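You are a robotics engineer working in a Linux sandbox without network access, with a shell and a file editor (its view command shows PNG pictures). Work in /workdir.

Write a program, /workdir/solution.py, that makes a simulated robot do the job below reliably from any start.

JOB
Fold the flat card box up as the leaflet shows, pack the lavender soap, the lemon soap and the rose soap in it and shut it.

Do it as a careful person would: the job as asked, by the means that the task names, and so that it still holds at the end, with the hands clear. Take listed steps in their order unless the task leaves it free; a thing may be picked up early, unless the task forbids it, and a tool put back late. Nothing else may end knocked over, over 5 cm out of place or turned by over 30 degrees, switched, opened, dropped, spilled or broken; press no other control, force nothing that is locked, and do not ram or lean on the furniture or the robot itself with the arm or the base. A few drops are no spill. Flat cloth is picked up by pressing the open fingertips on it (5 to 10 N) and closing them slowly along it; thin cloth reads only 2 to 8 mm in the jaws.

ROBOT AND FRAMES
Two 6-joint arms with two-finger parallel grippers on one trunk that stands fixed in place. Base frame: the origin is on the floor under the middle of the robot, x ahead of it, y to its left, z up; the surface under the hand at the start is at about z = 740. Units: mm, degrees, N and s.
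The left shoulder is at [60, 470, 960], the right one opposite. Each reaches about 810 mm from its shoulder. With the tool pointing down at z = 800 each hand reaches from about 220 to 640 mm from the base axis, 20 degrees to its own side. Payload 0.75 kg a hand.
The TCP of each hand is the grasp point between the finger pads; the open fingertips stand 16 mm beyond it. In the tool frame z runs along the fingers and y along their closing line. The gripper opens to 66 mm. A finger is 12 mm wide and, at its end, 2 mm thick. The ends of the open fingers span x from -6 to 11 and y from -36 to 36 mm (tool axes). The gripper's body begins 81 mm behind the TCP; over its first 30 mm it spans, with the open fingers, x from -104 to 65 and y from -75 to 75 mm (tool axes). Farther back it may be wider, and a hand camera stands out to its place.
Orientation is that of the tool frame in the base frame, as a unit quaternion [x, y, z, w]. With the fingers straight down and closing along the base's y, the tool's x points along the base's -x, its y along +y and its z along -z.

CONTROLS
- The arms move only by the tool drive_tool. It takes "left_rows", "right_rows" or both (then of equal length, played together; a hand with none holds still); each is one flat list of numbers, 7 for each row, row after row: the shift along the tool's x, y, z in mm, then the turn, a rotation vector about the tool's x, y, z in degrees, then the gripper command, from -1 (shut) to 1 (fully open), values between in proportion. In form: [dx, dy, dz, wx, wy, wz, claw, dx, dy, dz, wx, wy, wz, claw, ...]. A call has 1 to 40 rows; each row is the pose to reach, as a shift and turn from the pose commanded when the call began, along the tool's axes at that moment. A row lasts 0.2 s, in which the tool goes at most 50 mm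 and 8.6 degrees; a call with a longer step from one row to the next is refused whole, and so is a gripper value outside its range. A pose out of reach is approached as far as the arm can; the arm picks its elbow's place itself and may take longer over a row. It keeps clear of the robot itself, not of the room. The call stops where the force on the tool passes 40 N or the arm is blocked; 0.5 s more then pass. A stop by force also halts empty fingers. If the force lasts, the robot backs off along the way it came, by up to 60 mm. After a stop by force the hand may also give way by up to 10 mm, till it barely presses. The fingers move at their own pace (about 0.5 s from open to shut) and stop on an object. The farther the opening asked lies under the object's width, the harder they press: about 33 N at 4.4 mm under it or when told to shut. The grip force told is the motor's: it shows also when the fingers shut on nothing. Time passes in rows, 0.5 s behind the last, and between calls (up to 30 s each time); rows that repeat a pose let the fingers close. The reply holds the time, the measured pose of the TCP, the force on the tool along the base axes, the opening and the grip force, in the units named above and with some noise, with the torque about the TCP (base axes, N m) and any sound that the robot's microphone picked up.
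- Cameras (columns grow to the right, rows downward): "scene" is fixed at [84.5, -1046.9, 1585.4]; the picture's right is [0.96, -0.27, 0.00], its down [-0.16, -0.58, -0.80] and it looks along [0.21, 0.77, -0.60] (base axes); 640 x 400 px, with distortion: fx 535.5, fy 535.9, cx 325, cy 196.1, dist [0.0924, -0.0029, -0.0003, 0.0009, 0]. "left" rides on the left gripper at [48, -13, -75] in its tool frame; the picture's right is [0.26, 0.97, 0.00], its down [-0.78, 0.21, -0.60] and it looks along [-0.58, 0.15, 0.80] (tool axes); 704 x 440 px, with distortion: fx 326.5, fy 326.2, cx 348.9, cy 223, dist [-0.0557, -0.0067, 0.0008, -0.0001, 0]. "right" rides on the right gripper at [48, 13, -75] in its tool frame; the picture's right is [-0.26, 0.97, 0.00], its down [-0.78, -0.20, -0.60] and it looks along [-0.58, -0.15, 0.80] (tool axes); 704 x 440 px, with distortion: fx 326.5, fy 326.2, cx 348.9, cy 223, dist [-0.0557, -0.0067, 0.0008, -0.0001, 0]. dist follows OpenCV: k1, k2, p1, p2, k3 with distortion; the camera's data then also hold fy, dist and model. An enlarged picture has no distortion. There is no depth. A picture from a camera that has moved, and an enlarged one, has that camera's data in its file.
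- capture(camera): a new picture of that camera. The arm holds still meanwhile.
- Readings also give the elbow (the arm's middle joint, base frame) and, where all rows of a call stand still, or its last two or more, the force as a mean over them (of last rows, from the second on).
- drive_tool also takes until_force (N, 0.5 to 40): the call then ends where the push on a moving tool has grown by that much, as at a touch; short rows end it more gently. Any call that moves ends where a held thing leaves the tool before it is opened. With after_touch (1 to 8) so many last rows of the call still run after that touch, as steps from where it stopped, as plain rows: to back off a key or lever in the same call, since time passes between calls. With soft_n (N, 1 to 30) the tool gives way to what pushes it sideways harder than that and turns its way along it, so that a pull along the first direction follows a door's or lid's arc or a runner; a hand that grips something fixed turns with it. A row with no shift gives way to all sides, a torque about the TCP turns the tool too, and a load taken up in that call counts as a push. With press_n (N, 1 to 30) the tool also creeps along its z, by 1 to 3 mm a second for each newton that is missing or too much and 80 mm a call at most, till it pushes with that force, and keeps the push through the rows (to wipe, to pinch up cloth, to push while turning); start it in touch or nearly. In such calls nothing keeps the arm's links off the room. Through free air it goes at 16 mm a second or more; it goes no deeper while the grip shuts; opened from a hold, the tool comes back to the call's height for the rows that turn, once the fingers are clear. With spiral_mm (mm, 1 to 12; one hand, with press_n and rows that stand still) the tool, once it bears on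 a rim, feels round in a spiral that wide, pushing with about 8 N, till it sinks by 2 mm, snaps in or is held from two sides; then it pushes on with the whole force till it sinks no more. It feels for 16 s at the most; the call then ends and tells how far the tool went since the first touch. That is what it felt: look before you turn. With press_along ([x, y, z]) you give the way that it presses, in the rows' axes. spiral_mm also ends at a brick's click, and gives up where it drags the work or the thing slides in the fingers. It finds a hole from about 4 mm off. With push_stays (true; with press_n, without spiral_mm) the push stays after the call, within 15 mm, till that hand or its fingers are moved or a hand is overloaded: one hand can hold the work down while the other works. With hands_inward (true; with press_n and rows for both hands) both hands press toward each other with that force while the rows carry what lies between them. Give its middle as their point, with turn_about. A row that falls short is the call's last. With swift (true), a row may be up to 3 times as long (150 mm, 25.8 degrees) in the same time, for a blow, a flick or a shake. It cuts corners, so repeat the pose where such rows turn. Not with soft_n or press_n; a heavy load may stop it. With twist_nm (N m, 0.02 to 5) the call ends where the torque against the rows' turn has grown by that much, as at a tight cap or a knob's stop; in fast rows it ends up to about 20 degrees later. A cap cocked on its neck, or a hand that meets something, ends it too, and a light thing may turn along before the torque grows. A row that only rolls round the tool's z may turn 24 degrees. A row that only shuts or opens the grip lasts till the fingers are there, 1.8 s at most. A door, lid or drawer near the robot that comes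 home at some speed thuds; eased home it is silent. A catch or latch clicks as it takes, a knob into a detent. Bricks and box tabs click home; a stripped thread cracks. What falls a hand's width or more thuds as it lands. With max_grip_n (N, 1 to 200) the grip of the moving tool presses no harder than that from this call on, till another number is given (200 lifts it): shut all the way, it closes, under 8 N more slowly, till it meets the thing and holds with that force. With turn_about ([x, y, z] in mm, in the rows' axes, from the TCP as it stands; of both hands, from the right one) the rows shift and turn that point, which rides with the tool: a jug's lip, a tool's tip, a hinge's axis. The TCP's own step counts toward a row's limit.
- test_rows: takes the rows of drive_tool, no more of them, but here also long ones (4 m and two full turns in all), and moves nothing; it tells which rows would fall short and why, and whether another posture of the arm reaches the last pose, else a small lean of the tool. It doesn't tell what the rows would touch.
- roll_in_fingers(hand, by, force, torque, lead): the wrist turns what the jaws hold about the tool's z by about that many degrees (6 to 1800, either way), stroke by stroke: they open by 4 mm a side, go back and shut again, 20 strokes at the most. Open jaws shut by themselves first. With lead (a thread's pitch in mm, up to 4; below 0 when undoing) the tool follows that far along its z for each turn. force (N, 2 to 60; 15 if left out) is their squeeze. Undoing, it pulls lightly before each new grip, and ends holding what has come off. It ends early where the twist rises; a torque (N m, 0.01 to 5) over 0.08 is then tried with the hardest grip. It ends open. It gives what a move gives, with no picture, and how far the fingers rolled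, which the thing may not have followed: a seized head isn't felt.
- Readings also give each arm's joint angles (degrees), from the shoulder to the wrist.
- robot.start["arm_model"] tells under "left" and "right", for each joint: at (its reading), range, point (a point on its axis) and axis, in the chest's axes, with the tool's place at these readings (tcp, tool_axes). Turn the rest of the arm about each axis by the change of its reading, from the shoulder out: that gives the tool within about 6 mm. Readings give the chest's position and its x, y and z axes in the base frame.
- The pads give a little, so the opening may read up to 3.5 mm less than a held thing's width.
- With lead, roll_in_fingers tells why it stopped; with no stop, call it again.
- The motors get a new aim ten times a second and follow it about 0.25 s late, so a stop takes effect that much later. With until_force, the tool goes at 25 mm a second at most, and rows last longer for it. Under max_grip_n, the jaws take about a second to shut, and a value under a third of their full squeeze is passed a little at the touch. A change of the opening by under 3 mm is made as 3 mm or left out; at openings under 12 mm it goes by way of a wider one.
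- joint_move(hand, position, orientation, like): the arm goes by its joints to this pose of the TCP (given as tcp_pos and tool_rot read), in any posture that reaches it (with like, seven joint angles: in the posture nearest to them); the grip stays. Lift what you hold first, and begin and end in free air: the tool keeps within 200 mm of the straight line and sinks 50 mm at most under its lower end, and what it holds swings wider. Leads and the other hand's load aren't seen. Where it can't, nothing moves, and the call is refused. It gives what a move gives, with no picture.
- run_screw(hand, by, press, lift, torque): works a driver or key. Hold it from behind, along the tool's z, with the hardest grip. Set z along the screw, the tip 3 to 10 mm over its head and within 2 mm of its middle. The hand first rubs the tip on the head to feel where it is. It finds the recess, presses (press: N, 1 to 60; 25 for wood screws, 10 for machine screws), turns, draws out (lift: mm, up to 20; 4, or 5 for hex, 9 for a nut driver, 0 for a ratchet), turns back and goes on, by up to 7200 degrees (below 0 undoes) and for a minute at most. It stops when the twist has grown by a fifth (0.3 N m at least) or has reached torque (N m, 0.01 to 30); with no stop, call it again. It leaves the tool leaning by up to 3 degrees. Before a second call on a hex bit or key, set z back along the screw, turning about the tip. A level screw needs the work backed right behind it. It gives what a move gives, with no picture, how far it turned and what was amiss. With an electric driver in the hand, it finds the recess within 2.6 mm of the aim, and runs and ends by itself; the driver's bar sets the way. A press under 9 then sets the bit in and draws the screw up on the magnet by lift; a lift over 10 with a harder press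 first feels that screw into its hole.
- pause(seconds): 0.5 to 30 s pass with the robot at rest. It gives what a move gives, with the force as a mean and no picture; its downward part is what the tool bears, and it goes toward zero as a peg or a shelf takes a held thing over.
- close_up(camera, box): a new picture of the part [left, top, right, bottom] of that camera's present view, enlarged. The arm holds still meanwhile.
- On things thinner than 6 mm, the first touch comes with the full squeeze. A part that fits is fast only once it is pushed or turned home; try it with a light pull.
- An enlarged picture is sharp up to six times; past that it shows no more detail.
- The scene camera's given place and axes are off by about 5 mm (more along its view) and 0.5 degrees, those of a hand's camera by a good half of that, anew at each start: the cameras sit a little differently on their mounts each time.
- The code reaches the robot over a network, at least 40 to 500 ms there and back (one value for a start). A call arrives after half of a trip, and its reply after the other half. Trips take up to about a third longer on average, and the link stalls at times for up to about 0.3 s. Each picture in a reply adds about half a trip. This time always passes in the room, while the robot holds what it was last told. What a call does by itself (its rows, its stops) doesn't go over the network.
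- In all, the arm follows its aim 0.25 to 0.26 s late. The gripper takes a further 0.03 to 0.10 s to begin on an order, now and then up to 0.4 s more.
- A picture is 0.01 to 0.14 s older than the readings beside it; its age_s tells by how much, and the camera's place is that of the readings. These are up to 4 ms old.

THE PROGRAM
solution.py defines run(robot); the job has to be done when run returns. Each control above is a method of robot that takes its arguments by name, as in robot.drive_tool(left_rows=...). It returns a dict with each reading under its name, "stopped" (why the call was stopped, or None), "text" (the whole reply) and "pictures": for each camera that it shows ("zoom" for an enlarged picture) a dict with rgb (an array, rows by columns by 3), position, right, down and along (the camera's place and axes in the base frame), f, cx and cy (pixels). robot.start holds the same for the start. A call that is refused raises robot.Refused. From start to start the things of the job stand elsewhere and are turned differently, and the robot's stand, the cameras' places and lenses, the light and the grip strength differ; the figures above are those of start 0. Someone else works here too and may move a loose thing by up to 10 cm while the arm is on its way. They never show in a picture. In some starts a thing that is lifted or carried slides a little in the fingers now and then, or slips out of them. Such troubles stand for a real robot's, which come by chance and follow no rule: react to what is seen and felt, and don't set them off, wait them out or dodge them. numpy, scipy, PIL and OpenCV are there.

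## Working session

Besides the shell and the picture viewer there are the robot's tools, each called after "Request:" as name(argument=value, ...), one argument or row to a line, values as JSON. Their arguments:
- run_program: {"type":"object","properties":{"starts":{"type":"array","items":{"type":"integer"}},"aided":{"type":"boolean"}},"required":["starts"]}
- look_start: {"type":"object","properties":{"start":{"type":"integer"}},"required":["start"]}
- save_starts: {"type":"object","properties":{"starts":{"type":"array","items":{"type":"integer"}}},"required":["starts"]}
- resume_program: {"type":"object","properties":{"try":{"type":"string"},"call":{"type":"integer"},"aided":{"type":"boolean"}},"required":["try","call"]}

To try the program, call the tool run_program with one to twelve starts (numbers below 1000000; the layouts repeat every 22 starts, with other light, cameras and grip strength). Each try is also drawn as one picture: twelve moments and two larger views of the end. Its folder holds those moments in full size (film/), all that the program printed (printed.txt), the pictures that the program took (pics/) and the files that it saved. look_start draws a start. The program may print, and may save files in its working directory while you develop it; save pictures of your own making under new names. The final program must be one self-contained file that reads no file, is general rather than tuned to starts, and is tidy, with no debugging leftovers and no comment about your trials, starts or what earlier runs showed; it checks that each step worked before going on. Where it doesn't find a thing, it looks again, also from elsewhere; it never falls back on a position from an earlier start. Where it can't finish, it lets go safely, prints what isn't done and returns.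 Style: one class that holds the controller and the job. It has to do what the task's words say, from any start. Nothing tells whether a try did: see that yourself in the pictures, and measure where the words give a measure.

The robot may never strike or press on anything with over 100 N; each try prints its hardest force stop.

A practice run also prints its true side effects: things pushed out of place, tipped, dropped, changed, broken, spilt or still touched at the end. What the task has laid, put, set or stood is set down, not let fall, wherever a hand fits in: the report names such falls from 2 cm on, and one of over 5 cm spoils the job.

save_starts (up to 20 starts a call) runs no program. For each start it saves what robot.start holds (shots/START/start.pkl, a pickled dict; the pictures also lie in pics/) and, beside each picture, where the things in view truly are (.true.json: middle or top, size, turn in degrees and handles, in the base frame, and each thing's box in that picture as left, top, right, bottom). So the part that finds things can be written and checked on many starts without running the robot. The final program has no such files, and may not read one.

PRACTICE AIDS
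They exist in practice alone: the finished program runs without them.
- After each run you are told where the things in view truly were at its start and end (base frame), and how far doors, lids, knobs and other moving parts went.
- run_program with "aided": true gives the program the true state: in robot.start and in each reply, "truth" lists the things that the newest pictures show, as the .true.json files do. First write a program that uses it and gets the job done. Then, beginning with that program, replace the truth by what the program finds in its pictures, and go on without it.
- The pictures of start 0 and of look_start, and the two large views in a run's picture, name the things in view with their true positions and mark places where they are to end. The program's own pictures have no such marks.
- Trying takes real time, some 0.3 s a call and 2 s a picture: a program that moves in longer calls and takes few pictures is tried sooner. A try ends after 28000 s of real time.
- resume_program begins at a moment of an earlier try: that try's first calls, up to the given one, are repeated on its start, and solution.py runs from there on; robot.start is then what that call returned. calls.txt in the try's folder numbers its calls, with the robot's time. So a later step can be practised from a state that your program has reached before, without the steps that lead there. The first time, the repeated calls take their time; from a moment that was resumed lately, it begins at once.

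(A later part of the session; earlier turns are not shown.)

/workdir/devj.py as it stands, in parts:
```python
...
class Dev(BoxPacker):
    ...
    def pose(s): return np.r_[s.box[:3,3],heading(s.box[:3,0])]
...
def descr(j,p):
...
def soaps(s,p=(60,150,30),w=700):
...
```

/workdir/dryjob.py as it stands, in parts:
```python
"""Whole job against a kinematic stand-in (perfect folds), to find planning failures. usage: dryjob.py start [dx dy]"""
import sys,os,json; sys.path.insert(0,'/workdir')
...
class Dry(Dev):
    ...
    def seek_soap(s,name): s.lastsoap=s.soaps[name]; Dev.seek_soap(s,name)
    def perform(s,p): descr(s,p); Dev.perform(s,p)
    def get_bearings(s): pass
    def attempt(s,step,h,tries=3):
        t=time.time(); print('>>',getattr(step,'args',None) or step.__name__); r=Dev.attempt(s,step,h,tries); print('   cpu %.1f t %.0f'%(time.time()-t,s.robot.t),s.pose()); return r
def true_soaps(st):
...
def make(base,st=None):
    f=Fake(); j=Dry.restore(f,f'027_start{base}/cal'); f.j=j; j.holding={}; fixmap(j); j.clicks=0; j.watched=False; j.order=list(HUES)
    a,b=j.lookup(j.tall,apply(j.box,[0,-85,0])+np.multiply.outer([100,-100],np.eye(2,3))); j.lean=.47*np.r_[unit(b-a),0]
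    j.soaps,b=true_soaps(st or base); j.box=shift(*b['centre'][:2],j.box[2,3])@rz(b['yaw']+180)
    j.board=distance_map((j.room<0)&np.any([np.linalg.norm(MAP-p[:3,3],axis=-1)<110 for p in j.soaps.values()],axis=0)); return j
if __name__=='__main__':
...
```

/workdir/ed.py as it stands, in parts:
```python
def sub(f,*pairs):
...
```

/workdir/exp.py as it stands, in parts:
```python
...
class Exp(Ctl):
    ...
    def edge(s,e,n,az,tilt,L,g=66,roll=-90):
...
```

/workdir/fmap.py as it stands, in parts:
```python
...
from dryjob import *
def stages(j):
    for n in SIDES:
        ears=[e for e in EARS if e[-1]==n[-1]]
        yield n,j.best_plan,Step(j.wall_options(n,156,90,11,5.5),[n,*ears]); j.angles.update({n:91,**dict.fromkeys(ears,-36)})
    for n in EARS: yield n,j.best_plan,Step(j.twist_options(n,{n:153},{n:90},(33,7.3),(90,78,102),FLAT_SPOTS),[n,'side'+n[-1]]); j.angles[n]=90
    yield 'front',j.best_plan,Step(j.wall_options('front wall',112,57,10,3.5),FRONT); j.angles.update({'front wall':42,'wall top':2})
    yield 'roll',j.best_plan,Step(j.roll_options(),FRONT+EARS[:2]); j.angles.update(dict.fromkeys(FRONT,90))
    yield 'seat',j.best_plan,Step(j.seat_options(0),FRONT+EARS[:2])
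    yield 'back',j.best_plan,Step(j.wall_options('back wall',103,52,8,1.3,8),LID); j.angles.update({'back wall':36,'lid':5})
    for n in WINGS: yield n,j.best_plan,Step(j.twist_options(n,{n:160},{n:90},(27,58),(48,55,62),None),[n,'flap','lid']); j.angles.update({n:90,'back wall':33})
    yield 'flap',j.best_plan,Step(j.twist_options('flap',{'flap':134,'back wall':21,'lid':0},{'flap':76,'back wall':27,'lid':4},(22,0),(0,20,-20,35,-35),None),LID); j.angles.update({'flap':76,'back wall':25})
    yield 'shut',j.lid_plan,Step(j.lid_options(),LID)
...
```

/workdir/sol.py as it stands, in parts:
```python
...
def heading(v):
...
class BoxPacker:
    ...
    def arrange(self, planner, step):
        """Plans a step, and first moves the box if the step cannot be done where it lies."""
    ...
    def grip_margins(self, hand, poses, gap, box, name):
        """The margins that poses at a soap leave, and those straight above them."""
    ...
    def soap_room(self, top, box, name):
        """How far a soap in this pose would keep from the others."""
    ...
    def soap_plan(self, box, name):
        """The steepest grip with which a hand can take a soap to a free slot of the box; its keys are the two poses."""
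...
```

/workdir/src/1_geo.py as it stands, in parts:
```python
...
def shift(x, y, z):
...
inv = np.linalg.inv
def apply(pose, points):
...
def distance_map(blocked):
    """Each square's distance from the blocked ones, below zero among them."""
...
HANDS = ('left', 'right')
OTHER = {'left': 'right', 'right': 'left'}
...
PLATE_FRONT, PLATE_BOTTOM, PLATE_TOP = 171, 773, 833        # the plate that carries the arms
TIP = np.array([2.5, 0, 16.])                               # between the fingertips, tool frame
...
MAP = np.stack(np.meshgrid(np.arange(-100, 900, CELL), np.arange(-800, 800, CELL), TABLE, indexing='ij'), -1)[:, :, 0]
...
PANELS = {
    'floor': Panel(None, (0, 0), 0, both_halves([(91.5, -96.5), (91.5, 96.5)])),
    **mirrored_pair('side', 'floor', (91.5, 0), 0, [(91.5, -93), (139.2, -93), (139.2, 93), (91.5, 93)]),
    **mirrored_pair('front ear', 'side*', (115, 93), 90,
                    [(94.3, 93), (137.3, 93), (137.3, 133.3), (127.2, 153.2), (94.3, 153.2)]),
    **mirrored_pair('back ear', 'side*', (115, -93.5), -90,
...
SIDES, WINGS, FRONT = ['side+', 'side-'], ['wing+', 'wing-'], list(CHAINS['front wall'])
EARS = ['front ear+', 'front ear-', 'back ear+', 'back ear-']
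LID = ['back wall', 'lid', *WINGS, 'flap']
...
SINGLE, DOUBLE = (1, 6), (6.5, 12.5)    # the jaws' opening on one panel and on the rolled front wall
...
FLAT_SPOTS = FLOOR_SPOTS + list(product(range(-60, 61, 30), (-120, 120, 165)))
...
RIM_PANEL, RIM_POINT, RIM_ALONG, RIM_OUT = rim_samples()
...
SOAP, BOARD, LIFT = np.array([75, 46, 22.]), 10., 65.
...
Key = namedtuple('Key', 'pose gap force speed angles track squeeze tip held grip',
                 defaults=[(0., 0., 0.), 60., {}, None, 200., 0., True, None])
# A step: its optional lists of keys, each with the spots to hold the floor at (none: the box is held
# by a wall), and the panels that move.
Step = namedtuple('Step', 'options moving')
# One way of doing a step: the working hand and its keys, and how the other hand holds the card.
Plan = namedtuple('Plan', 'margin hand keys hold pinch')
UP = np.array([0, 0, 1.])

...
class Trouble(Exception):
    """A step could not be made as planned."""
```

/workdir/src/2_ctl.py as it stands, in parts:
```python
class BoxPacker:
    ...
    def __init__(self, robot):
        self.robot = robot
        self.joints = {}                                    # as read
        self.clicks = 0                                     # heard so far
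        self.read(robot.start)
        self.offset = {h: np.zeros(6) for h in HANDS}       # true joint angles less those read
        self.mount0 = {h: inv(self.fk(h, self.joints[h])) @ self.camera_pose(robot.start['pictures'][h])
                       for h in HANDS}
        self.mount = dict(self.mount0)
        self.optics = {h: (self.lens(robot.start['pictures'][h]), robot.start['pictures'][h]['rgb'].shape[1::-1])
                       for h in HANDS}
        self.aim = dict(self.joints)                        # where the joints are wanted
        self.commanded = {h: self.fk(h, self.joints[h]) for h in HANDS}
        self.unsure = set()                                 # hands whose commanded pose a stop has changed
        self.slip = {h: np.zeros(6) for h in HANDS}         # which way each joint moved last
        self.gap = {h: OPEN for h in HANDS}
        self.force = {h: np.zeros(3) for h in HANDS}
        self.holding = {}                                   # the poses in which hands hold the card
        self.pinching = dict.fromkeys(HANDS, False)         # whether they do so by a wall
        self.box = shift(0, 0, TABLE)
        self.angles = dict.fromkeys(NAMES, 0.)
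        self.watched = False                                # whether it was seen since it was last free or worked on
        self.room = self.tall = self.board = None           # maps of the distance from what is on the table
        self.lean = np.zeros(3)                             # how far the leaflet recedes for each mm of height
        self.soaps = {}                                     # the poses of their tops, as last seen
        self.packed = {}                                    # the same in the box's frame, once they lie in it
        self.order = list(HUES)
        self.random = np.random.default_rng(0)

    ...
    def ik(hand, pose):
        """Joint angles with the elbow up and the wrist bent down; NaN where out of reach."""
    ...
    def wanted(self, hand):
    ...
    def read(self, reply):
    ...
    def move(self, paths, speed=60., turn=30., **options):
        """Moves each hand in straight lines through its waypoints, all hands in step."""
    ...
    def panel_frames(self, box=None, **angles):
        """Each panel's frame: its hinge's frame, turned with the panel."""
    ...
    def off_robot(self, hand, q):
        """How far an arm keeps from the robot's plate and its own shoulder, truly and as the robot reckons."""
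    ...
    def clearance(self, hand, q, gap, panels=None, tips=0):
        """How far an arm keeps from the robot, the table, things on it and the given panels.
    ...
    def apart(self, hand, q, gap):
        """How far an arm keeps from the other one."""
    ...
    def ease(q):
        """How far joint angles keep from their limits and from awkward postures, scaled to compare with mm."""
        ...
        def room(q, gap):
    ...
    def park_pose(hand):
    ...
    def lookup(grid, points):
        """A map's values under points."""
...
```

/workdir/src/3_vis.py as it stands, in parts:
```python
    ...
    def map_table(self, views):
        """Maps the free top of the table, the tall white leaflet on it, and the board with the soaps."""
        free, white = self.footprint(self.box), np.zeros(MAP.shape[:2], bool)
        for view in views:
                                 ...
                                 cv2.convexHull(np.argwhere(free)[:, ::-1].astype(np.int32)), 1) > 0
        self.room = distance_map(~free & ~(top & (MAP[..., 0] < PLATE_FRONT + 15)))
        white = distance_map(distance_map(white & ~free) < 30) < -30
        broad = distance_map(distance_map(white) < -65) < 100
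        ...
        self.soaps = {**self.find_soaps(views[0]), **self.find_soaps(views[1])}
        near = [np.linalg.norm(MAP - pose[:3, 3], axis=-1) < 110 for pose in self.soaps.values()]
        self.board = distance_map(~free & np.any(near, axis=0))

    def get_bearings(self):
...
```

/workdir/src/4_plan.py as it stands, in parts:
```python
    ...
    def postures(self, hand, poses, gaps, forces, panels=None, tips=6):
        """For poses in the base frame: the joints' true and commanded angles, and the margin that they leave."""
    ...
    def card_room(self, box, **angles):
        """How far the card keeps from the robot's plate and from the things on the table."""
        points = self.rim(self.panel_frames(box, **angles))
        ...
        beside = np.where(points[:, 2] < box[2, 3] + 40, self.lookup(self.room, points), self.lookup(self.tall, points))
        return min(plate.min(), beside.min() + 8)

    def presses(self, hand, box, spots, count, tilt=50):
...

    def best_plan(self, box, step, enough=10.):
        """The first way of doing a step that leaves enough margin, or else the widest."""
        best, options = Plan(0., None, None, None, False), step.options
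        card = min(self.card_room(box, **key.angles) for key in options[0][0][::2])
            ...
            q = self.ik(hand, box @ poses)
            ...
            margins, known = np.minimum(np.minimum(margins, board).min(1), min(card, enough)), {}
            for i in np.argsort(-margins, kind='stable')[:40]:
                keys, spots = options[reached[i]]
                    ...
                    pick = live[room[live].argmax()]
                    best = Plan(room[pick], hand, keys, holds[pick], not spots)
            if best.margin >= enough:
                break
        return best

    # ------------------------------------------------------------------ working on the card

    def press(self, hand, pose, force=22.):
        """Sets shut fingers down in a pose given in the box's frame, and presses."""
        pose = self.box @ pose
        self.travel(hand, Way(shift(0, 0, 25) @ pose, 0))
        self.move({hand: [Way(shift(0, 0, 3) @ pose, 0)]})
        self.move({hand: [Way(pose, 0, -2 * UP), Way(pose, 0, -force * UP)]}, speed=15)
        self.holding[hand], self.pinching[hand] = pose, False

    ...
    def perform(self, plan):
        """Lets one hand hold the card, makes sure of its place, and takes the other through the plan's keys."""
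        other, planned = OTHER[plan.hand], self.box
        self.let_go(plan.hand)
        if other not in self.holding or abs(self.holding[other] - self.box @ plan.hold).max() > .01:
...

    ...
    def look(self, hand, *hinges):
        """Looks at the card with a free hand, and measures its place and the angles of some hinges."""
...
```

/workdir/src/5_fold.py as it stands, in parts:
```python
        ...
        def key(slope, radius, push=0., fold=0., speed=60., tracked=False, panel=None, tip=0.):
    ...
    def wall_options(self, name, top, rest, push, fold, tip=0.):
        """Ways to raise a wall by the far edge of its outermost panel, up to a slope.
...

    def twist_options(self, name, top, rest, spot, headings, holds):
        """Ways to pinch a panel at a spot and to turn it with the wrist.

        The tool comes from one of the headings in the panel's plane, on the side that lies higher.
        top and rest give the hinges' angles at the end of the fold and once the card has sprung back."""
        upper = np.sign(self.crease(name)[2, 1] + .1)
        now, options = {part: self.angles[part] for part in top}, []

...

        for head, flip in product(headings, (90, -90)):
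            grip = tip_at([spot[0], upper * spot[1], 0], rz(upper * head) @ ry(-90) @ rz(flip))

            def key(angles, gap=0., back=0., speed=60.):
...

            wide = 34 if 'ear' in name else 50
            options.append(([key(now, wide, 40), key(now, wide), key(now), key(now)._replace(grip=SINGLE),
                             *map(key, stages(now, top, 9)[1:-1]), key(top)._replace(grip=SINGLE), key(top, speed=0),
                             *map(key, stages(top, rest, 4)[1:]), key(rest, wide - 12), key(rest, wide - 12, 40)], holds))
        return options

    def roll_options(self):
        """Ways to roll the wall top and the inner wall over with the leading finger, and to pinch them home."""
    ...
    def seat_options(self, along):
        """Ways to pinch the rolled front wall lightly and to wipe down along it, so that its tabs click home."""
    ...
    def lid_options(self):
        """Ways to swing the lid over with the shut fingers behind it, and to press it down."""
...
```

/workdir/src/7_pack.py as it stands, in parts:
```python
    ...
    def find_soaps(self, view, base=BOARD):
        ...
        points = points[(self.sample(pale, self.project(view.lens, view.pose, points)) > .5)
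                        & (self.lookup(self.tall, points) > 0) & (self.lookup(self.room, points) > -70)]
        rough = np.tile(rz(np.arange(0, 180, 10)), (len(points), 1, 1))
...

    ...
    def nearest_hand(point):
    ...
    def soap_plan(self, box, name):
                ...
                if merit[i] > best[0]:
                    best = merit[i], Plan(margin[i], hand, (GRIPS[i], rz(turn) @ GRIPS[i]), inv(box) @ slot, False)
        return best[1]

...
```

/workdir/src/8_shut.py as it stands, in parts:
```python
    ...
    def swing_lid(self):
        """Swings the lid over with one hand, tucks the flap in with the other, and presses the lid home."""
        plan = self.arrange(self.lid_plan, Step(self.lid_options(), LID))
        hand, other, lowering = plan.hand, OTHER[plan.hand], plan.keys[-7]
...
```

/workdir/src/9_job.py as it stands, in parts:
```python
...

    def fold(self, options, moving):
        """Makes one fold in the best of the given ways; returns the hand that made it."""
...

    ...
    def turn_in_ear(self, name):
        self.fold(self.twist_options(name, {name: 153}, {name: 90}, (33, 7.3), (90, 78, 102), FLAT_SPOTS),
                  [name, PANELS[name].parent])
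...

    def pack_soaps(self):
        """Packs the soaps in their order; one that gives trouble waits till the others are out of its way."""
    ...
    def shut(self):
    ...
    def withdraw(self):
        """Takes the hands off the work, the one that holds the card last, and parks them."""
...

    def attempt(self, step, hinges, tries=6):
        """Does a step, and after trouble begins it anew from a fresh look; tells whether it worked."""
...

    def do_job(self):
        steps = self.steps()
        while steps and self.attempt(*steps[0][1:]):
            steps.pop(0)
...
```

```bash
cd /workdir; export OMP_NUM_THREADS=1 OPENBLAS_NUM_THREADS=1; python3 - <<'EOF'
from ed import sub
sub('src/1_geo.py',
"""# by a wall), and the panels that move.
Step = namedtuple('Step', 'options moving')
# One way of doing a step: the working hand and its keys, and how the other hand holds the card.
Plan = namedtuple('Plan', 'margin hand keys hold pinch')
""","""# by a wall), the panels that move, and the hinges whose angles are in doubt if it fails.
Step = namedtuple('Step', 'options moving hinges')
# One way of doing a step: the working hand and its keys, and how the other hand holds the card.
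Plan = namedtuple('Plan', 'margin hand keys hold pinch hinges', defaults=[0., None, None, None, False, ()])
""")
sub('src/2_ctl.py',
"""        self.room = self.tall = self.board = None           # maps of the distance from what is on the table
""","""        self.doubtful = ()                                  # the hinges that are being worked on
        self.top = self.room = self.tall = None             # maps of the distance from the table's edge and things on it
""")
sub('src/3_vis.py',
'''"""Maps the free top of the table, the tall white leaflet on it, and the board with the soaps."""''',
'''"""Maps the top of the table, what lies on it, and the tall white leaflet."""''',
"""        self.room = distance_map(~free & ~(top & (MAP[..., 0] < PLATE_FRONT + 15)))
""","""        self.top, self.room = distance_map(~top), distance_map(top & ~free & (MAP[..., 0] > PLATE_FRONT + 15))
""",
"""        near = [np.linalg.norm(MAP - pose[:3, 3], axis=-1) < 110 for pose in self.soaps.values()]
        self.board = distance_map(~free & np.any(near, axis=0))
""","")
s=open('src/4_plan.py').read()
a=s.index("    def best_plan("); b=s.index("            for i in np.argsort(-margins")
s=s[:a]+'''    def key_margins(self, hand, box, poses, gaps, forces, panels):
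        """The margins that keys leave; low fingertips need the bare table under them."""
        tips = apply(box @ poses, TIP)
        ground = np.minimum(self.lookup(self.room, tips) - gaps / 2 - 8, self.lookup(self.top, tips) + 5)
        q, commanded, margins = self.postures(hand, box @ poses, gaps, forces @ box[:3, :3].T, panels)
        return q, commanded, np.minimum(margins, np.maximum(ground, tips[..., 2] - box[2, 3] - BOARD)).min(1)

    def best_plan(self, box, step, enough=10.):
        """The first way of doing a step that leaves enough margin, or else the widest."""
        best, options = Plan(), step.options
        card = min(self.card_room(box, **key.angles) for key in options[0][0][::2])
        still = {name: frame for name, frame in self.panel_frames(box).items() if name not in step.moving}
        poses, gaps, forces = (np.array([[key[i] for key in keys] for keys, _ in options]) for i in range(3))
        for hand in sorted(HANDS, key=lambda hand: hand in self.holding) if card > 0 else ():
            q = self.ik(hand, box @ poses)
            reached = np.flatnonzero((self.ease(q).min(1) > best.margin) & (abs(np.diff(q, axis=1)).max((1, 2)) < 120))
            for some in (slice(3, None, 9), slice(None)):
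                q, commanded, margins = self.key_margins(hand, box, poses[reached, some], gaps[reached, some],
                                                         forces[reached, some], still)
                reached, q, commanded, margins = (a[margins > best.margin] for a in (reached, q, commanded, margins))
            margins, known = np.minimum(margins, min(card, enough)), {}
'''+s[b:]
open('src/4_plan.py','w').write(s)
sub('src/4_plan.py',
"holds[pick], not spots)","holds[pick], not spots, step.hinges)",
'''        """How far the card keeps from the robot's plate and from the things on the table."""''',
'''        """How far the card keeps from the robot's plate and the things on the table, and its floor from the edge."""''',
"""        return min(plate.min(), beside.min() + 8)
""","""        borne = self.lookup(self.top, points) + 70 * (RIM_PANEL > 0)
        return min(plate.min(), beside.min() + 4, borne.min())
""",
"""                break
        return best
""","""                break
        return best

    def any_plan(self, box, steps):
        \"\"\"A plan for the first of some steps that leaves enough margin, or else for the widest.\"\"\"
        best = Plan()
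        for step in steps:
            if best.margin < 10:
                best = max(best, self.best_plan(box, step), key=lambda plan: plan.margin)
        return best
""",
"""        other, planned = OTHER[plan.hand], self.box
""","""        other, planned, self.doubtful = OTHER[plan.hand], self.box, plan.hinges
""")
sub('src/5_fold.py',
"def twist_options(self, name, top, rest, spot, headings, holds):","def twist_options(self, name, top, rest, spot, headings, holds=None, skews=(0,)):",
"""        top and rest give the hinges' angles at the end of the fold and once the card has sprung back.\"\"\"""",
"""        top and rest give the hinges' angles at the end of the fold and once the card has sprung back.
        The open jaws may start with a skew, which shortens the wrist's turn.\"\"\"""",
"""        for head, flip in product(headings, (90, -90)):
""","""        for skew, head, flip in product(skews, headings, (90, -90)):
""",
"""            wide = 34 if 'ear' in name else 50
            options.append(([key(now, wide, 40), key(now, wide), key(now), key(now)._replace(grip=SINGLE),
                             *map(key, stages(now, top, 9)[1:-1]), key(top)._replace(grip=SINGLE), key(top, speed=0),
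                             *map(key, stages(top, rest, 4)[1:]), key(rest, wide - 12), key(rest, wide - 12, 40)], holds))
""","""            wide, first = 34 + skew / 3 if name in EARS else 50, {**now, name: now[name] + skew}
            askew = shift(*(apply(key(now).pose, TIP) - apply(key(first).pose, TIP)))
            keys = [Key(askew @ key(first, back=back).pose, wide, angles=now) for back in (40, 0)]
            keys += [key(first), key(first)._replace(grip=SINGLE), *map(key, stages(first, top, 9)[1:-1]),
                     key(top)._replace(grip=SINGLE), key(top, speed=0), *map(key, stages(top, rest, 4)[1:]),
                     key(rest, wide - 12), key(rest, wide - 12, 40)]
            options.append((keys, holds))
""")
sub('src/7_pack.py',"(self.lookup(self.room, points) > -70)","(self.lookup(self.top, points) > -30)","Plan(0., None, None, None, False)","Plan()","inv(box) @ slot, False)","inv(box) @ slot)")
sub('src/8_shut.py',"Step(self.lid_options(), LID)","Step(self.lid_options(), LID, LID[:2])")
s=open('src/9_job.py').read()
a=s.index("    def fold("); b=s.index("    def pack_soaps(")
s=s[:a]+'''    def fold(self, *steps):
        """Makes one of these folds, whichever suits the box's place; returns the hand that made it."""
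        plan = self.arrange(self.any_plan, steps)
        self.perform(plan)
        return plan.hand

    def expect(self, least, *hinges):
        slope = sum(self.angles[name] for name in hinges)
        if slope < least:
            raise Trouble(f'the {hinges[-1]} has come to only {slope:.0f} degrees')

    def raise_side(self, name):
        """Bends a side far over, so that it springs back to upright; the floor turns its ears outward."""
        ears = [ear for ear in EARS if PANELS[ear].parent == name]
        hand = self.fold(Step(self.wall_options(name, 156, 90, 11, 5.5), [name, *ears], [name]))
        self.angles.update(dict.fromkeys(ears, -36.))
        self.look(hand, name)
        self.angles.update(dict.fromkeys(ears, -36. * (self.angles[name] > 75)))
        self.expect(84, name)

    def turn_in_ear(self):
        self.fold(*(Step(self.twist_options(name, {name: 153}, {name: 90}, (33, 7.3), (90, 78, 102), FLAT_SPOTS, (0, 18, 34)),
                         [name, PANELS[name].parent], [name]) for name in EARS if name not in self.folded))
        self.folded.add(self.doubtful[-1])

    def raise_front(self):
        hand = self.fold(Step(self.wall_options('front wall', 112, 57, 10, 3.5), FRONT, FRONT[:1]))
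        self.angles.update({'front wall': 42., 'wall top': 2., 'inner wall': 0.})
        self.look(hand, 'front wall')
        self.expect(34, 'front wall')
        self.clicks = 0

    def roll_front(self):
        self.fold(Step(self.roll_options(), FRONT + EARS[:2], FRONT))

    def seat_tabs(self):
        for along in (0, 45, -45):
            self.fold(Step(self.seat_options(along), FRONT + EARS[:2], ()))
            if self.clicks >= 2:
                return
        raise Trouble('the tabs of the inner wall have not clicked home')

    def raise_back(self):
        hand = self.fold(Step(self.wall_options('back wall', 103, 52, 8, 1.3, 8), LID, LID[:1]))
        self.angles.update({'back wall': 36., 'lid': 5., 'flap': 1.})
        self.look(hand, 'back wall')
        self.expect(24, 'back wall')

    def fold_wing(self):
        hand = self.fold(*(Step(self.twist_options(name, {name: 160}, {name: 90}, (27, 58), (48, 55, 62)),
                                [name, 'flap', 'lid'], ['back wall', name]) for name in WINGS if name not in self.folded))
        self.look(hand, 'back wall')
        self.folded.add(self.doubtful[-1])

    def fold_flap(self):
        """Folds the flap only so far that it stays springy: its friction is what keeps the lid shut."""
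        wall = self.angles['back wall']
        options = self.twist_options('flap', {'flap': 134, 'back wall': wall - 12, 'lid': 0},
                                     {'flap': 76, 'back wall': wall - 6, 'lid': 4}, (22, 0), (0, 20, -20, 35, -35))
        self.look(self.fold(Step(options, LID, ['back wall', 'flap'])), 'back wall')

'''+s[b:]
a=s.index("    def attempt("); b=s.index("    def do_job(")
s=s[:a]+'''    def attempt(self, step, tries=6):
        """Does a step, and after trouble begins it anew from a fresh look; tells whether it worked."""
        self.doubtful = ()
        for again in range(tries):
            try:
                if again:
                    self.withdraw()
                if again and self.room is not None:
                    crease = self.crease(self.doubtful[-1]) if self.doubtful else np.eye(4)
                    self.look(self.nearest_hand((self.box @ crease)[:3, 3]), *self.doubtful)
                step()
                return True
            except (Trouble, self.robot.Refused) as trouble:
                print(f'Trouble: {trouble}')
        return False

    def steps(self):
        return [('find the blank', self.get_bearings),
                *(('raise a side', partial(self.raise_side, name)) for name in SIDES),
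                *[('turn in an ear', self.turn_in_ear)] * len(EARS),
                ('raise the front wall', self.raise_front),
                ('roll the inner wall over', self.roll_front),
                ('click its tabs home', self.seat_tabs),
                ('raise the back wall', self.raise_back),
                *[('fold a wing of the lid', self.fold_wing)] * len(WINGS),
                ('fold the flap', self.fold_flap),
                ('pack the soaps', self.pack_soaps),
                ('shut the lid', self.shut)]

'''+s[b:]
s=s.replace("self.attempt(*steps[0][1:])","self.attempt(steps[0][1])")
open('src/9_job.py','w').write(s)
sub('src/2_ctl.py',"        self.doubtful = ()  ","        self.folded = set()                                 # the ears and wings that are done\n        self.doubtful = ()  ")
sub('dryjob.py',"""    j.board=distance_map((j.room<0)&np.any([np.linalg.norm(MAP-p[:3,3],axis=-1)<110 for p in j.soaps.values()],axis=0)); return j""",
"""    top=cv2.fillConvexPoly(np.zeros(j.room.shape,np.uint8),cv2.convexHull(np.argwhere(j.room>0)[:,::-1].astype(np.int32)),1)>0
    j.top,j.room=distance_map(~top),distance_map(top&(j.room<0)&(MAP[...,0]>186)); j.folded=set(); j.doubtful=(); return j""",
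"def attempt(s,step,h,tries=3):","def attempt(s,step,tries=3):","Dev.attempt(s,step,h,tries)","Dev.attempt(s,step,tries)","descr(s,p); Dev","print(p.hinges,end=' '); descr(s,p); Dev")
s=open('fmap.py').read().replace("Step(","St(").replace("FLAT_SPOTS)","FLAT_SPOTS,(0,18,34))").replace("def stages","def St(o,m): return Step(o,m,())\ndef stages"); open('fmap.py','w').write(s)
EOF
./build.sh;  (timeout 300 python3 -u dryjob.py 4 > /tmp/d4.txt 2>&1 &) ; timeout 300 python3 -u dryjob.py 6 > /tmp/d6.txt 2>&1; sleep 25; cut -c1-170 /tmp/d4.txt /tmp/d6.txt
```

```text
>> get_bearings
   cpu 0.0 t 0 [330.    0.  740.7   0. ]
>> ('side+',)
['side+'] plan 10.0 left hold [-58.  64.   3.] tilt 11 q [ 44.   56.1  57.3   4.4  71.  132.4] [ 72.2  57.9  54.3 -11.8  65.9 120.5]
   cpu 1.4 t 66 [330.    0.  740.7   0. ]
>> ('side-',)
Trouble: the right hand finds no free path
carry left [385.  20.] 12.0
['side-'] plan 8.7 right hold [ 58. -64.   3.] tilt 31 q [ 60.7  35.8  98.6  -6.8  41.8 143.6] [48.9 53.8 68.4 15.9 28.9 67.6]
   cpu 32.0 t 162 [385.   20.  740.7  12. ]
>> turn_in_ear
['front ear+'] plan 10.0 left hold [   0. -120.    3.] tilt 0 q [43.9 43.5 76.  -0.  60.5 71.6] [46.5 46.8 76.   0.3 57.  65.2]
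   cpu 0.7 t 213 [385.   20.  740.7  12. ]
>> turn_in_ear
['front ear-'] plan 10.0 left hold [   0. -120.    3.] tilt 0 q [57.  35.2 92.2  0.  52.6 44.7] [46.5 46.8 76.   0.3 57.  65.2]
   cpu 0.5 t 240 [385.   20.  740.7  12. ]
>> turn_in_ear
['back ear-'] plan 10.0 right hold [  0. 165.   3.] tilt 2 q [52.  47.5 69.3  5.1 74.2 22.4] [  45.8   31.4  107.3   -2.3   40.7 -151.9]
   cpu 0.7 t 283 [385.   20.  740.7  12. ]
>> turn_in_ear
carry left [355. -20.] 0.0
['back ear+'] plan 10.0 right hold [-30. 165.   3.] tilt 0 q [45.6 43.5 76.1 -0.  60.4 61.4] [ 50.8  33.5 103.1   0.1  43.3  -7.1]
   cpu 1.3 t 350 [355.  -20.  740.7   0. ]
>> raise_front
['front wall'] plan 10.0 left hold [ -0. -54.   3.] tilt 2 q [  44.8   32.6  105.6    6.9   37.8 -140.6] [ 52.6  42.3  85.1   2.   50.7 165.6]
   cpu 2.0 t 418 [355.  -20.  740.7   0. ]
>> roll_front
['front wall', 'wall top', 'inner wall'] plan 10.0 left hold [-60. -30.   3.] tilt 25 q [  47.8   53.5   62.7   15.    77.9 -137.2] [49.9 40.7 93.8 35.5 45.6  5.7]
   cpu 0.4 t 464 [355.  -20.  740.7   0. ]
>> seat_tabs
() plan 10.0 left hold [-60. -30.   3.] tilt 20 q [  53.6   42.5   82.2    0.    55.3 -126.4] [52.5 38.2 97.2 29.3 39.2 92.7]
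   cpu 0.4 t 504 [355.  -20.  740.7   0. ]
>> raise_back
['back wall'] plan 10.0 right hold [ 0.  93.  19.5] tilt 0 q [46.3 14.3 80.6  5.8 79.2 45.5] [  53.6   41.8   82.2    0.    56.  -126.4]
   cpu 1.3 t 569 [355.  -20.  740.7   0. ]
>> fold_wing
['back wall', 'wing+'] plan 10.0 right hold [ 0.  93.  19.5] tilt 0 q [ 21.5   7.2 117.6  28.8  36.4  66.9] [  53.6   41.8   82.2    0.    56.  -126.4]
   cpu 0.6 t 598 [355.  -20.  740.7   0. ]
>> fold_wing
carry left [355. -20.] 12.0
['back wall', 'wing-'] plan 10.0 right hold [ 0.  93.  19.5] tilt 0 q [ 20.7  10.2 113.3  27.3  69.8 110.2] [  55.6   40.4   85.1    0.    54.5 -112.4]
   cpu 1.7 t 660 [355.  -20.  740.7  12. ]
>> fold_flap
['back wall', 'flap'] plan 10.0 right hold [ 0.  93.  19.5] tilt 0 q [ 42.7  28.2  94.3 -33.2  81.6  42.8] [  55.6   40.4   85.1    0.    54.5 -112.4]
   cpu 0.6 t 686 [355.  -20.  740.7  12. ]
>> pack_soaps
   cpu 1.4 t 803 [355.  -20.  740.7  12. ]
>> shut
['back wall', 'lid'] plan 10.0 right hold [ 0.  93.  19.5] tilt 0 q [ 27.6  14.4 102.7  51.5  60.5 -10.2] [  55.6   40.4   85.1    0.    54.5 -112.4]
   cpu 1.0 t 893 [355.  -20.  740.7  12. ]
The box is folded, packed and shut.
>> get_bearings
   cpu 0.0 t 0 [ 268.  -198.   743.3  -45. ]
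>> ('side+',)
['side+'] plan 10.0 right hold [-18.   0.   3.] tilt 34 q [ 29.2  25.5 119.4   9.6  37.1 -23.5] [68.9 63.7 48.8 22.3 38.4 95.5]
   cpu 1.8 t 57 [ 268.  -198.   743.3  -45. ]
>> ('side-',)
carry right [ 355. -200.] -33.000000000000014
['side-'] plan 10.0 left hold [38. 64.  3.] tilt 20 q [ 67.5  59.5  50.2  -3.7  65.4 -54.1] [ 33.1  34.8 103.5  28.8  32.  121.5]
   cpu 3.7 t 143 [ 355.  -200.   743.3  -33. ]
>> turn_in_ear
['front ear+'] plan 8.7 right hold [-60. 165.   3.] tilt 12 q [37.7 40.6 81.2 -0.  58.3 46.4] [  53.7   58.    53.6    8.6   59.6 -136.1]
   cpu 1.0 t 195 [ 355.  -200.   743.3  -33. ]
>> turn_in_ear
['back ear+'] plan 8.7 right hold [-60. 165.   3.] tilt 12 q [ 28.7  19.  122.   -0.   39.   77.5] [  53.7   58.    53.6    8.6   59.6 -136.1]
   cpu 0.8 t 221 [ 355.  -200.   743.3  -33. ]
>> turn_in_ear
carry left [ 340. -200.] -9.000000000000014
['front ear-'] plan 10.0 right hold [ 60. 165.   3.] tilt 19 q [ 62.8  30.7 101.2 -16.1  48.7  98.2] [ 49.5  65.3  40.6  16.9  63.3 104.9]
   cpu 1.7 t 278 [ 340.  -200.   743.3   -9. ]
>> turn_in_ear
carry right [ 325. -180.] 14.999999999999986
['back ear-'] plan 10.0 right hold [ 30. 165.   3.] tilt 0 q [ 40.   13.9 131.1  -0.   35.    9.3] [ 62.3  52.4  64.   -0.   63.5 131.2]
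   cpu 1.6 t 337 [ 325.  -180.   743.3   15. ]
>> raise_front
['front wall'] plan 10.0 left hold [ 60. -34.   3.] tilt 12 q [  57.1   48.6   72.3    2.3   53.4 -109.2] [  36.3   29.6  111.8   13.6   28.6 -162.5]
   cpu 1.8 t 398 [ 325.  -180.   743.3   15. ]
>> roll_front
carry right [ 325. -120.] 2.999999999999986
['front wall', 'wall top', 'inner wall'] plan 10.0 left hold [-30. -30.   3.] tilt 22 q [62.5 57.7 51.4  0.  71.  65.5] [  43.    27.7  119.2   42.6   30.4 -117.1]
   cpu 1.0 t 462 [ 325.  -120.   743.3    3. ]
>> seat_tabs
() plan 10.0 left hold [-30. -30.   3.] tilt 22 q [  62.6   55.3   56.     0.    68.7 -114.4] [  43.    27.7  119.2   42.6   30.4 -117.1]
   cpu 0.4 t 488 [ 325.  -120.   743.3    3. ]
>> raise_back
['back wall'] plan 10.0 right hold [-0.  93.  19.5] tilt 0 q [ 37.7  -1.6 101.    7.   76.   33.2] [  62.6   54.8   55.9    0.    69.3 -114.4]
   cpu 1.4 t 555 [ 325.  -120.   743.3    3. ]
>> fold_wing
['back wall', 'wing+'] plan 10.0 right hold [-0.  93.  19.5] tilt 0 q [  5.1   1.1 125.1  34.5  43.6  44.8] [  62.6   54.8   55.9    0.    69.3 -114.4]
   cpu 0.5 t 586 [ 325.  -120.   743.3    3. ]
>> fold_wing
carry left [325. -80.] 14.999999999999986
['back wall', 'wing-'] plan 10.0 right hold [ 0.  93.  19.5] tilt 0 q [ 12.2   5.3 119.6  24.   72.6 100.5] [62.1 46.3 72.9  0.  60.9 77.1]
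   cpu 1.4 t 647 [325.  -80.  743.3  15. ]
>> fold_flap
['back wall', 'flap'] plan 10.0 right hold [ 0.  93.  19.5] tilt 0 q [ 38.7  19.5 108.6 -36.9  73.7  41.3] [62.1 46.3 72.9  0.  60.9 77.1]
   cpu 0.5 t 677 [325.  -80.  743.3  15. ]
>> pack_soaps
drag left [-64.7  62.5  -0. ] -> [-64.7  62.5   0. ] tilt 6
carry left [325. -80.] -9.000000000000014
Trouble: there is no place for the box where the hands can work on it
Trouble: there is no place for the box where the hands can work on it
Trouble: there is no place for the box where the hands can work on it
   cpu 69.8 t 815 [325.  -80.  743.3  -9. ]
Not done: pack the soaps; shut the lid
```

```bash
cd /workdir; export OMP_NUM_THREADS=1 OPENBLAS_NUM_THREADS=1; cat > /tmp/a.py <<'EOF'
import sys; sys.path.insert(0,'/workdir')
from dryjob import *
j=make(4); j.raise_side('side+')
_t=Dry.travel
def tr(s,h,w):
    try: _t(s,h,w)
    except Trouble:
        traceback.print_stack(limit=4); pf=s.panel_frames()
        for q in (s.wanted(h),s.ik(h,w.pose),s.ik(h,s.park_pose(h))): print(q,s.ease(q),s.clearance(h,q,w.gap,pf),s.apart(h,q,w.gap),s.off_robot(h,q))
        print(s.holding,s.wanted(OTHER[h])); raise
Dry.travel=tr
j.raise_side('side-')
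EOF
cat > /tmp/b.py <<'EOF'
import sys; sys.path.insert(0,'/workdir')
from fmap import *
j=make(6)
for _ in stages(j): pass
j.box=shift(325,-80,j.box[2,3])@rz(15)
_f=Dry.fetch_soap
def f(s,n): print('fetch',n,s.soaps[n][:3,3],s.soap_plan(s.box,n)[:2],{k:v[:2,3] for k,v in s.packed.items()}); _f(s,n)
Dry.fetch_soap=f
j.places=lambda P=j.places:[p for _,p in zip(range(600),P())]
try: j.pack_soaps()
except Trouble as e: print(e)
for n in j.soaps:
    print(n,j.soaps[n][:3,3],heading(j.soaps[n][:3,0]),[j.grip_margins(h,j.soaps[n]@GRIPS,OPEN,j.box,n).max() for h in HANDS],[j.grip_margins(h,j.soaps[n]@GRIPS[:4],OPEN,j.box,n).max() for h in HANDS])
for s in SLOTS: print(s[:2,3],j.soap_room(j.box@s,j.box,'x'),[max(j.grip_margins(h,j.box@s@rz(t)@GRIPS,54,j.box,'x').max() for t in (0,180)).round() for h in HANDS])
EOF
(python3 /tmp/a.py > /tmp/a.txt 2>&1 &); python3 /tmp/b.py; sleep 10; tail -30 /tmp/a.txt
```

```text
fetch lavender [416.  95. 774.] (np.float64(9.964002660820722), 'left') {}
drag left [-64.7  62.5  -0. ] -> [-64.7  62.5   0. ] tilt 6
fetch lemon [410.3 103.5 774. ] (np.float64(2.1337808472613435), 'right') {'lavender': array([ 35., -46.])}
carry left [325. -80.] -9.000000000000002
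fetch rose [534. -13. 774.] (np.float64(1.8392922299362802), 'right') {'lavender': array([ 35., -46.]), 'lemon': array([-35., -46.])}
there is no place for the box where the hands can work on it
rose [534. -13. 774.] -128.0 [np.float64(-99.0), np.float64(16.144043762204895)] [np.float64(-99.0), np.float64(-99.0)]
[ 35. -46.] 0.0 [np.float64(1.0), np.float64(2.0)]
[-35. -46.] 0.0 [np.float64(1.0), np.float64(2.0)]
[ 0. 34.] 19.499999999999986 [np.float64(5.0), np.float64(5.0)]
[-35.  40.] 11.499999999999986 [np.float64(18.0), np.float64(18.0)]
[35. 40.] 11.5 [np.float64(18.0), np.float64(18.0)]
[ 0. 40.] 11.499999999999986 [np.float64(26.0), np.float64(28.0)]
[  0. -46.] 0.0 [np.float64(-4.0), np.float64(-4.0)]
[  0. -40.] 0.0 [np.float64(-0.0), np.float64(3.0)]
    self.park(OTHER[hand])
  File "/workdir/sol.py", line 529, in park
    self.travel(hand, Way(self.park_pose(hand), self.gap[hand]))
  File "/tmp/a.py", line 8, in tr
    traceback.print_stack(limit=4); pf=s.panel_frames()
['side+'] plan 10.0 left hold [-58.  64.   3.] tilt 11 q [ 44.   56.1  57.3   4.4  71.  132.4] [ 72.2  57.9  54.3 -11.8  65.9 120.5]
[ 72.2  55.4  54.1 -11.6  68.5 119.9] 42.211151980280604 24.749508999752607 43.77681 24.96927942068102
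[  6.1 -14.7 105.7   0.   88.9  -3.9] 39.68408898864513 57.99999999999994 389.66476 57.99999999999994
[  6.1 -14.7 105.7   0.   88.9  -3.9] 39.68408898864513 57.99999999999994 389.66476 57.99999999999994
{} [44.3 28.1 67.9 21.9 82.  11.5]
Traceback (most recent call last):
  File "/tmp/a.py", line 12, in <module>
    j.raise_side('side-')
    ~~~~~~~~~~~~^^^^^^^^^
  File "/workdir/sol.py", line 1528, in raise_side
    hand = self.fold(Step(self.wall_options(name, 156, 90, 11, 5.5), [name, *ears], [name]))
  File "/workdir/sol.py", line 1516, in fold
    plan = self.arrange(self.any_plan, steps)
  File "/workdir/sol.py", line 1291, in arrange
    self.park(OTHER[hand])
    ~~~~~~~~~^^^^^^^^^^^^^
  File "/workdir/sol.py", line 529, in park
    self.travel(hand, Way(self.park_pose(hand), self.gap[hand]))
    ~~~~~~~~~~~^^^^^^^^^^^^^^^^^^^^^^^^^^^^^^^^^^^^^^^^^^^^^^^^^
  File "/tmp/a.py", line 6, in tr
    try: _t(s,h,w)
         ~~^^^^^^^
  File "/workdir/sol.py", line 512, in travel
    raise Trouble(f'the {hand} hand finds no free path')
sol.Trouble: the right hand finds no free path
```

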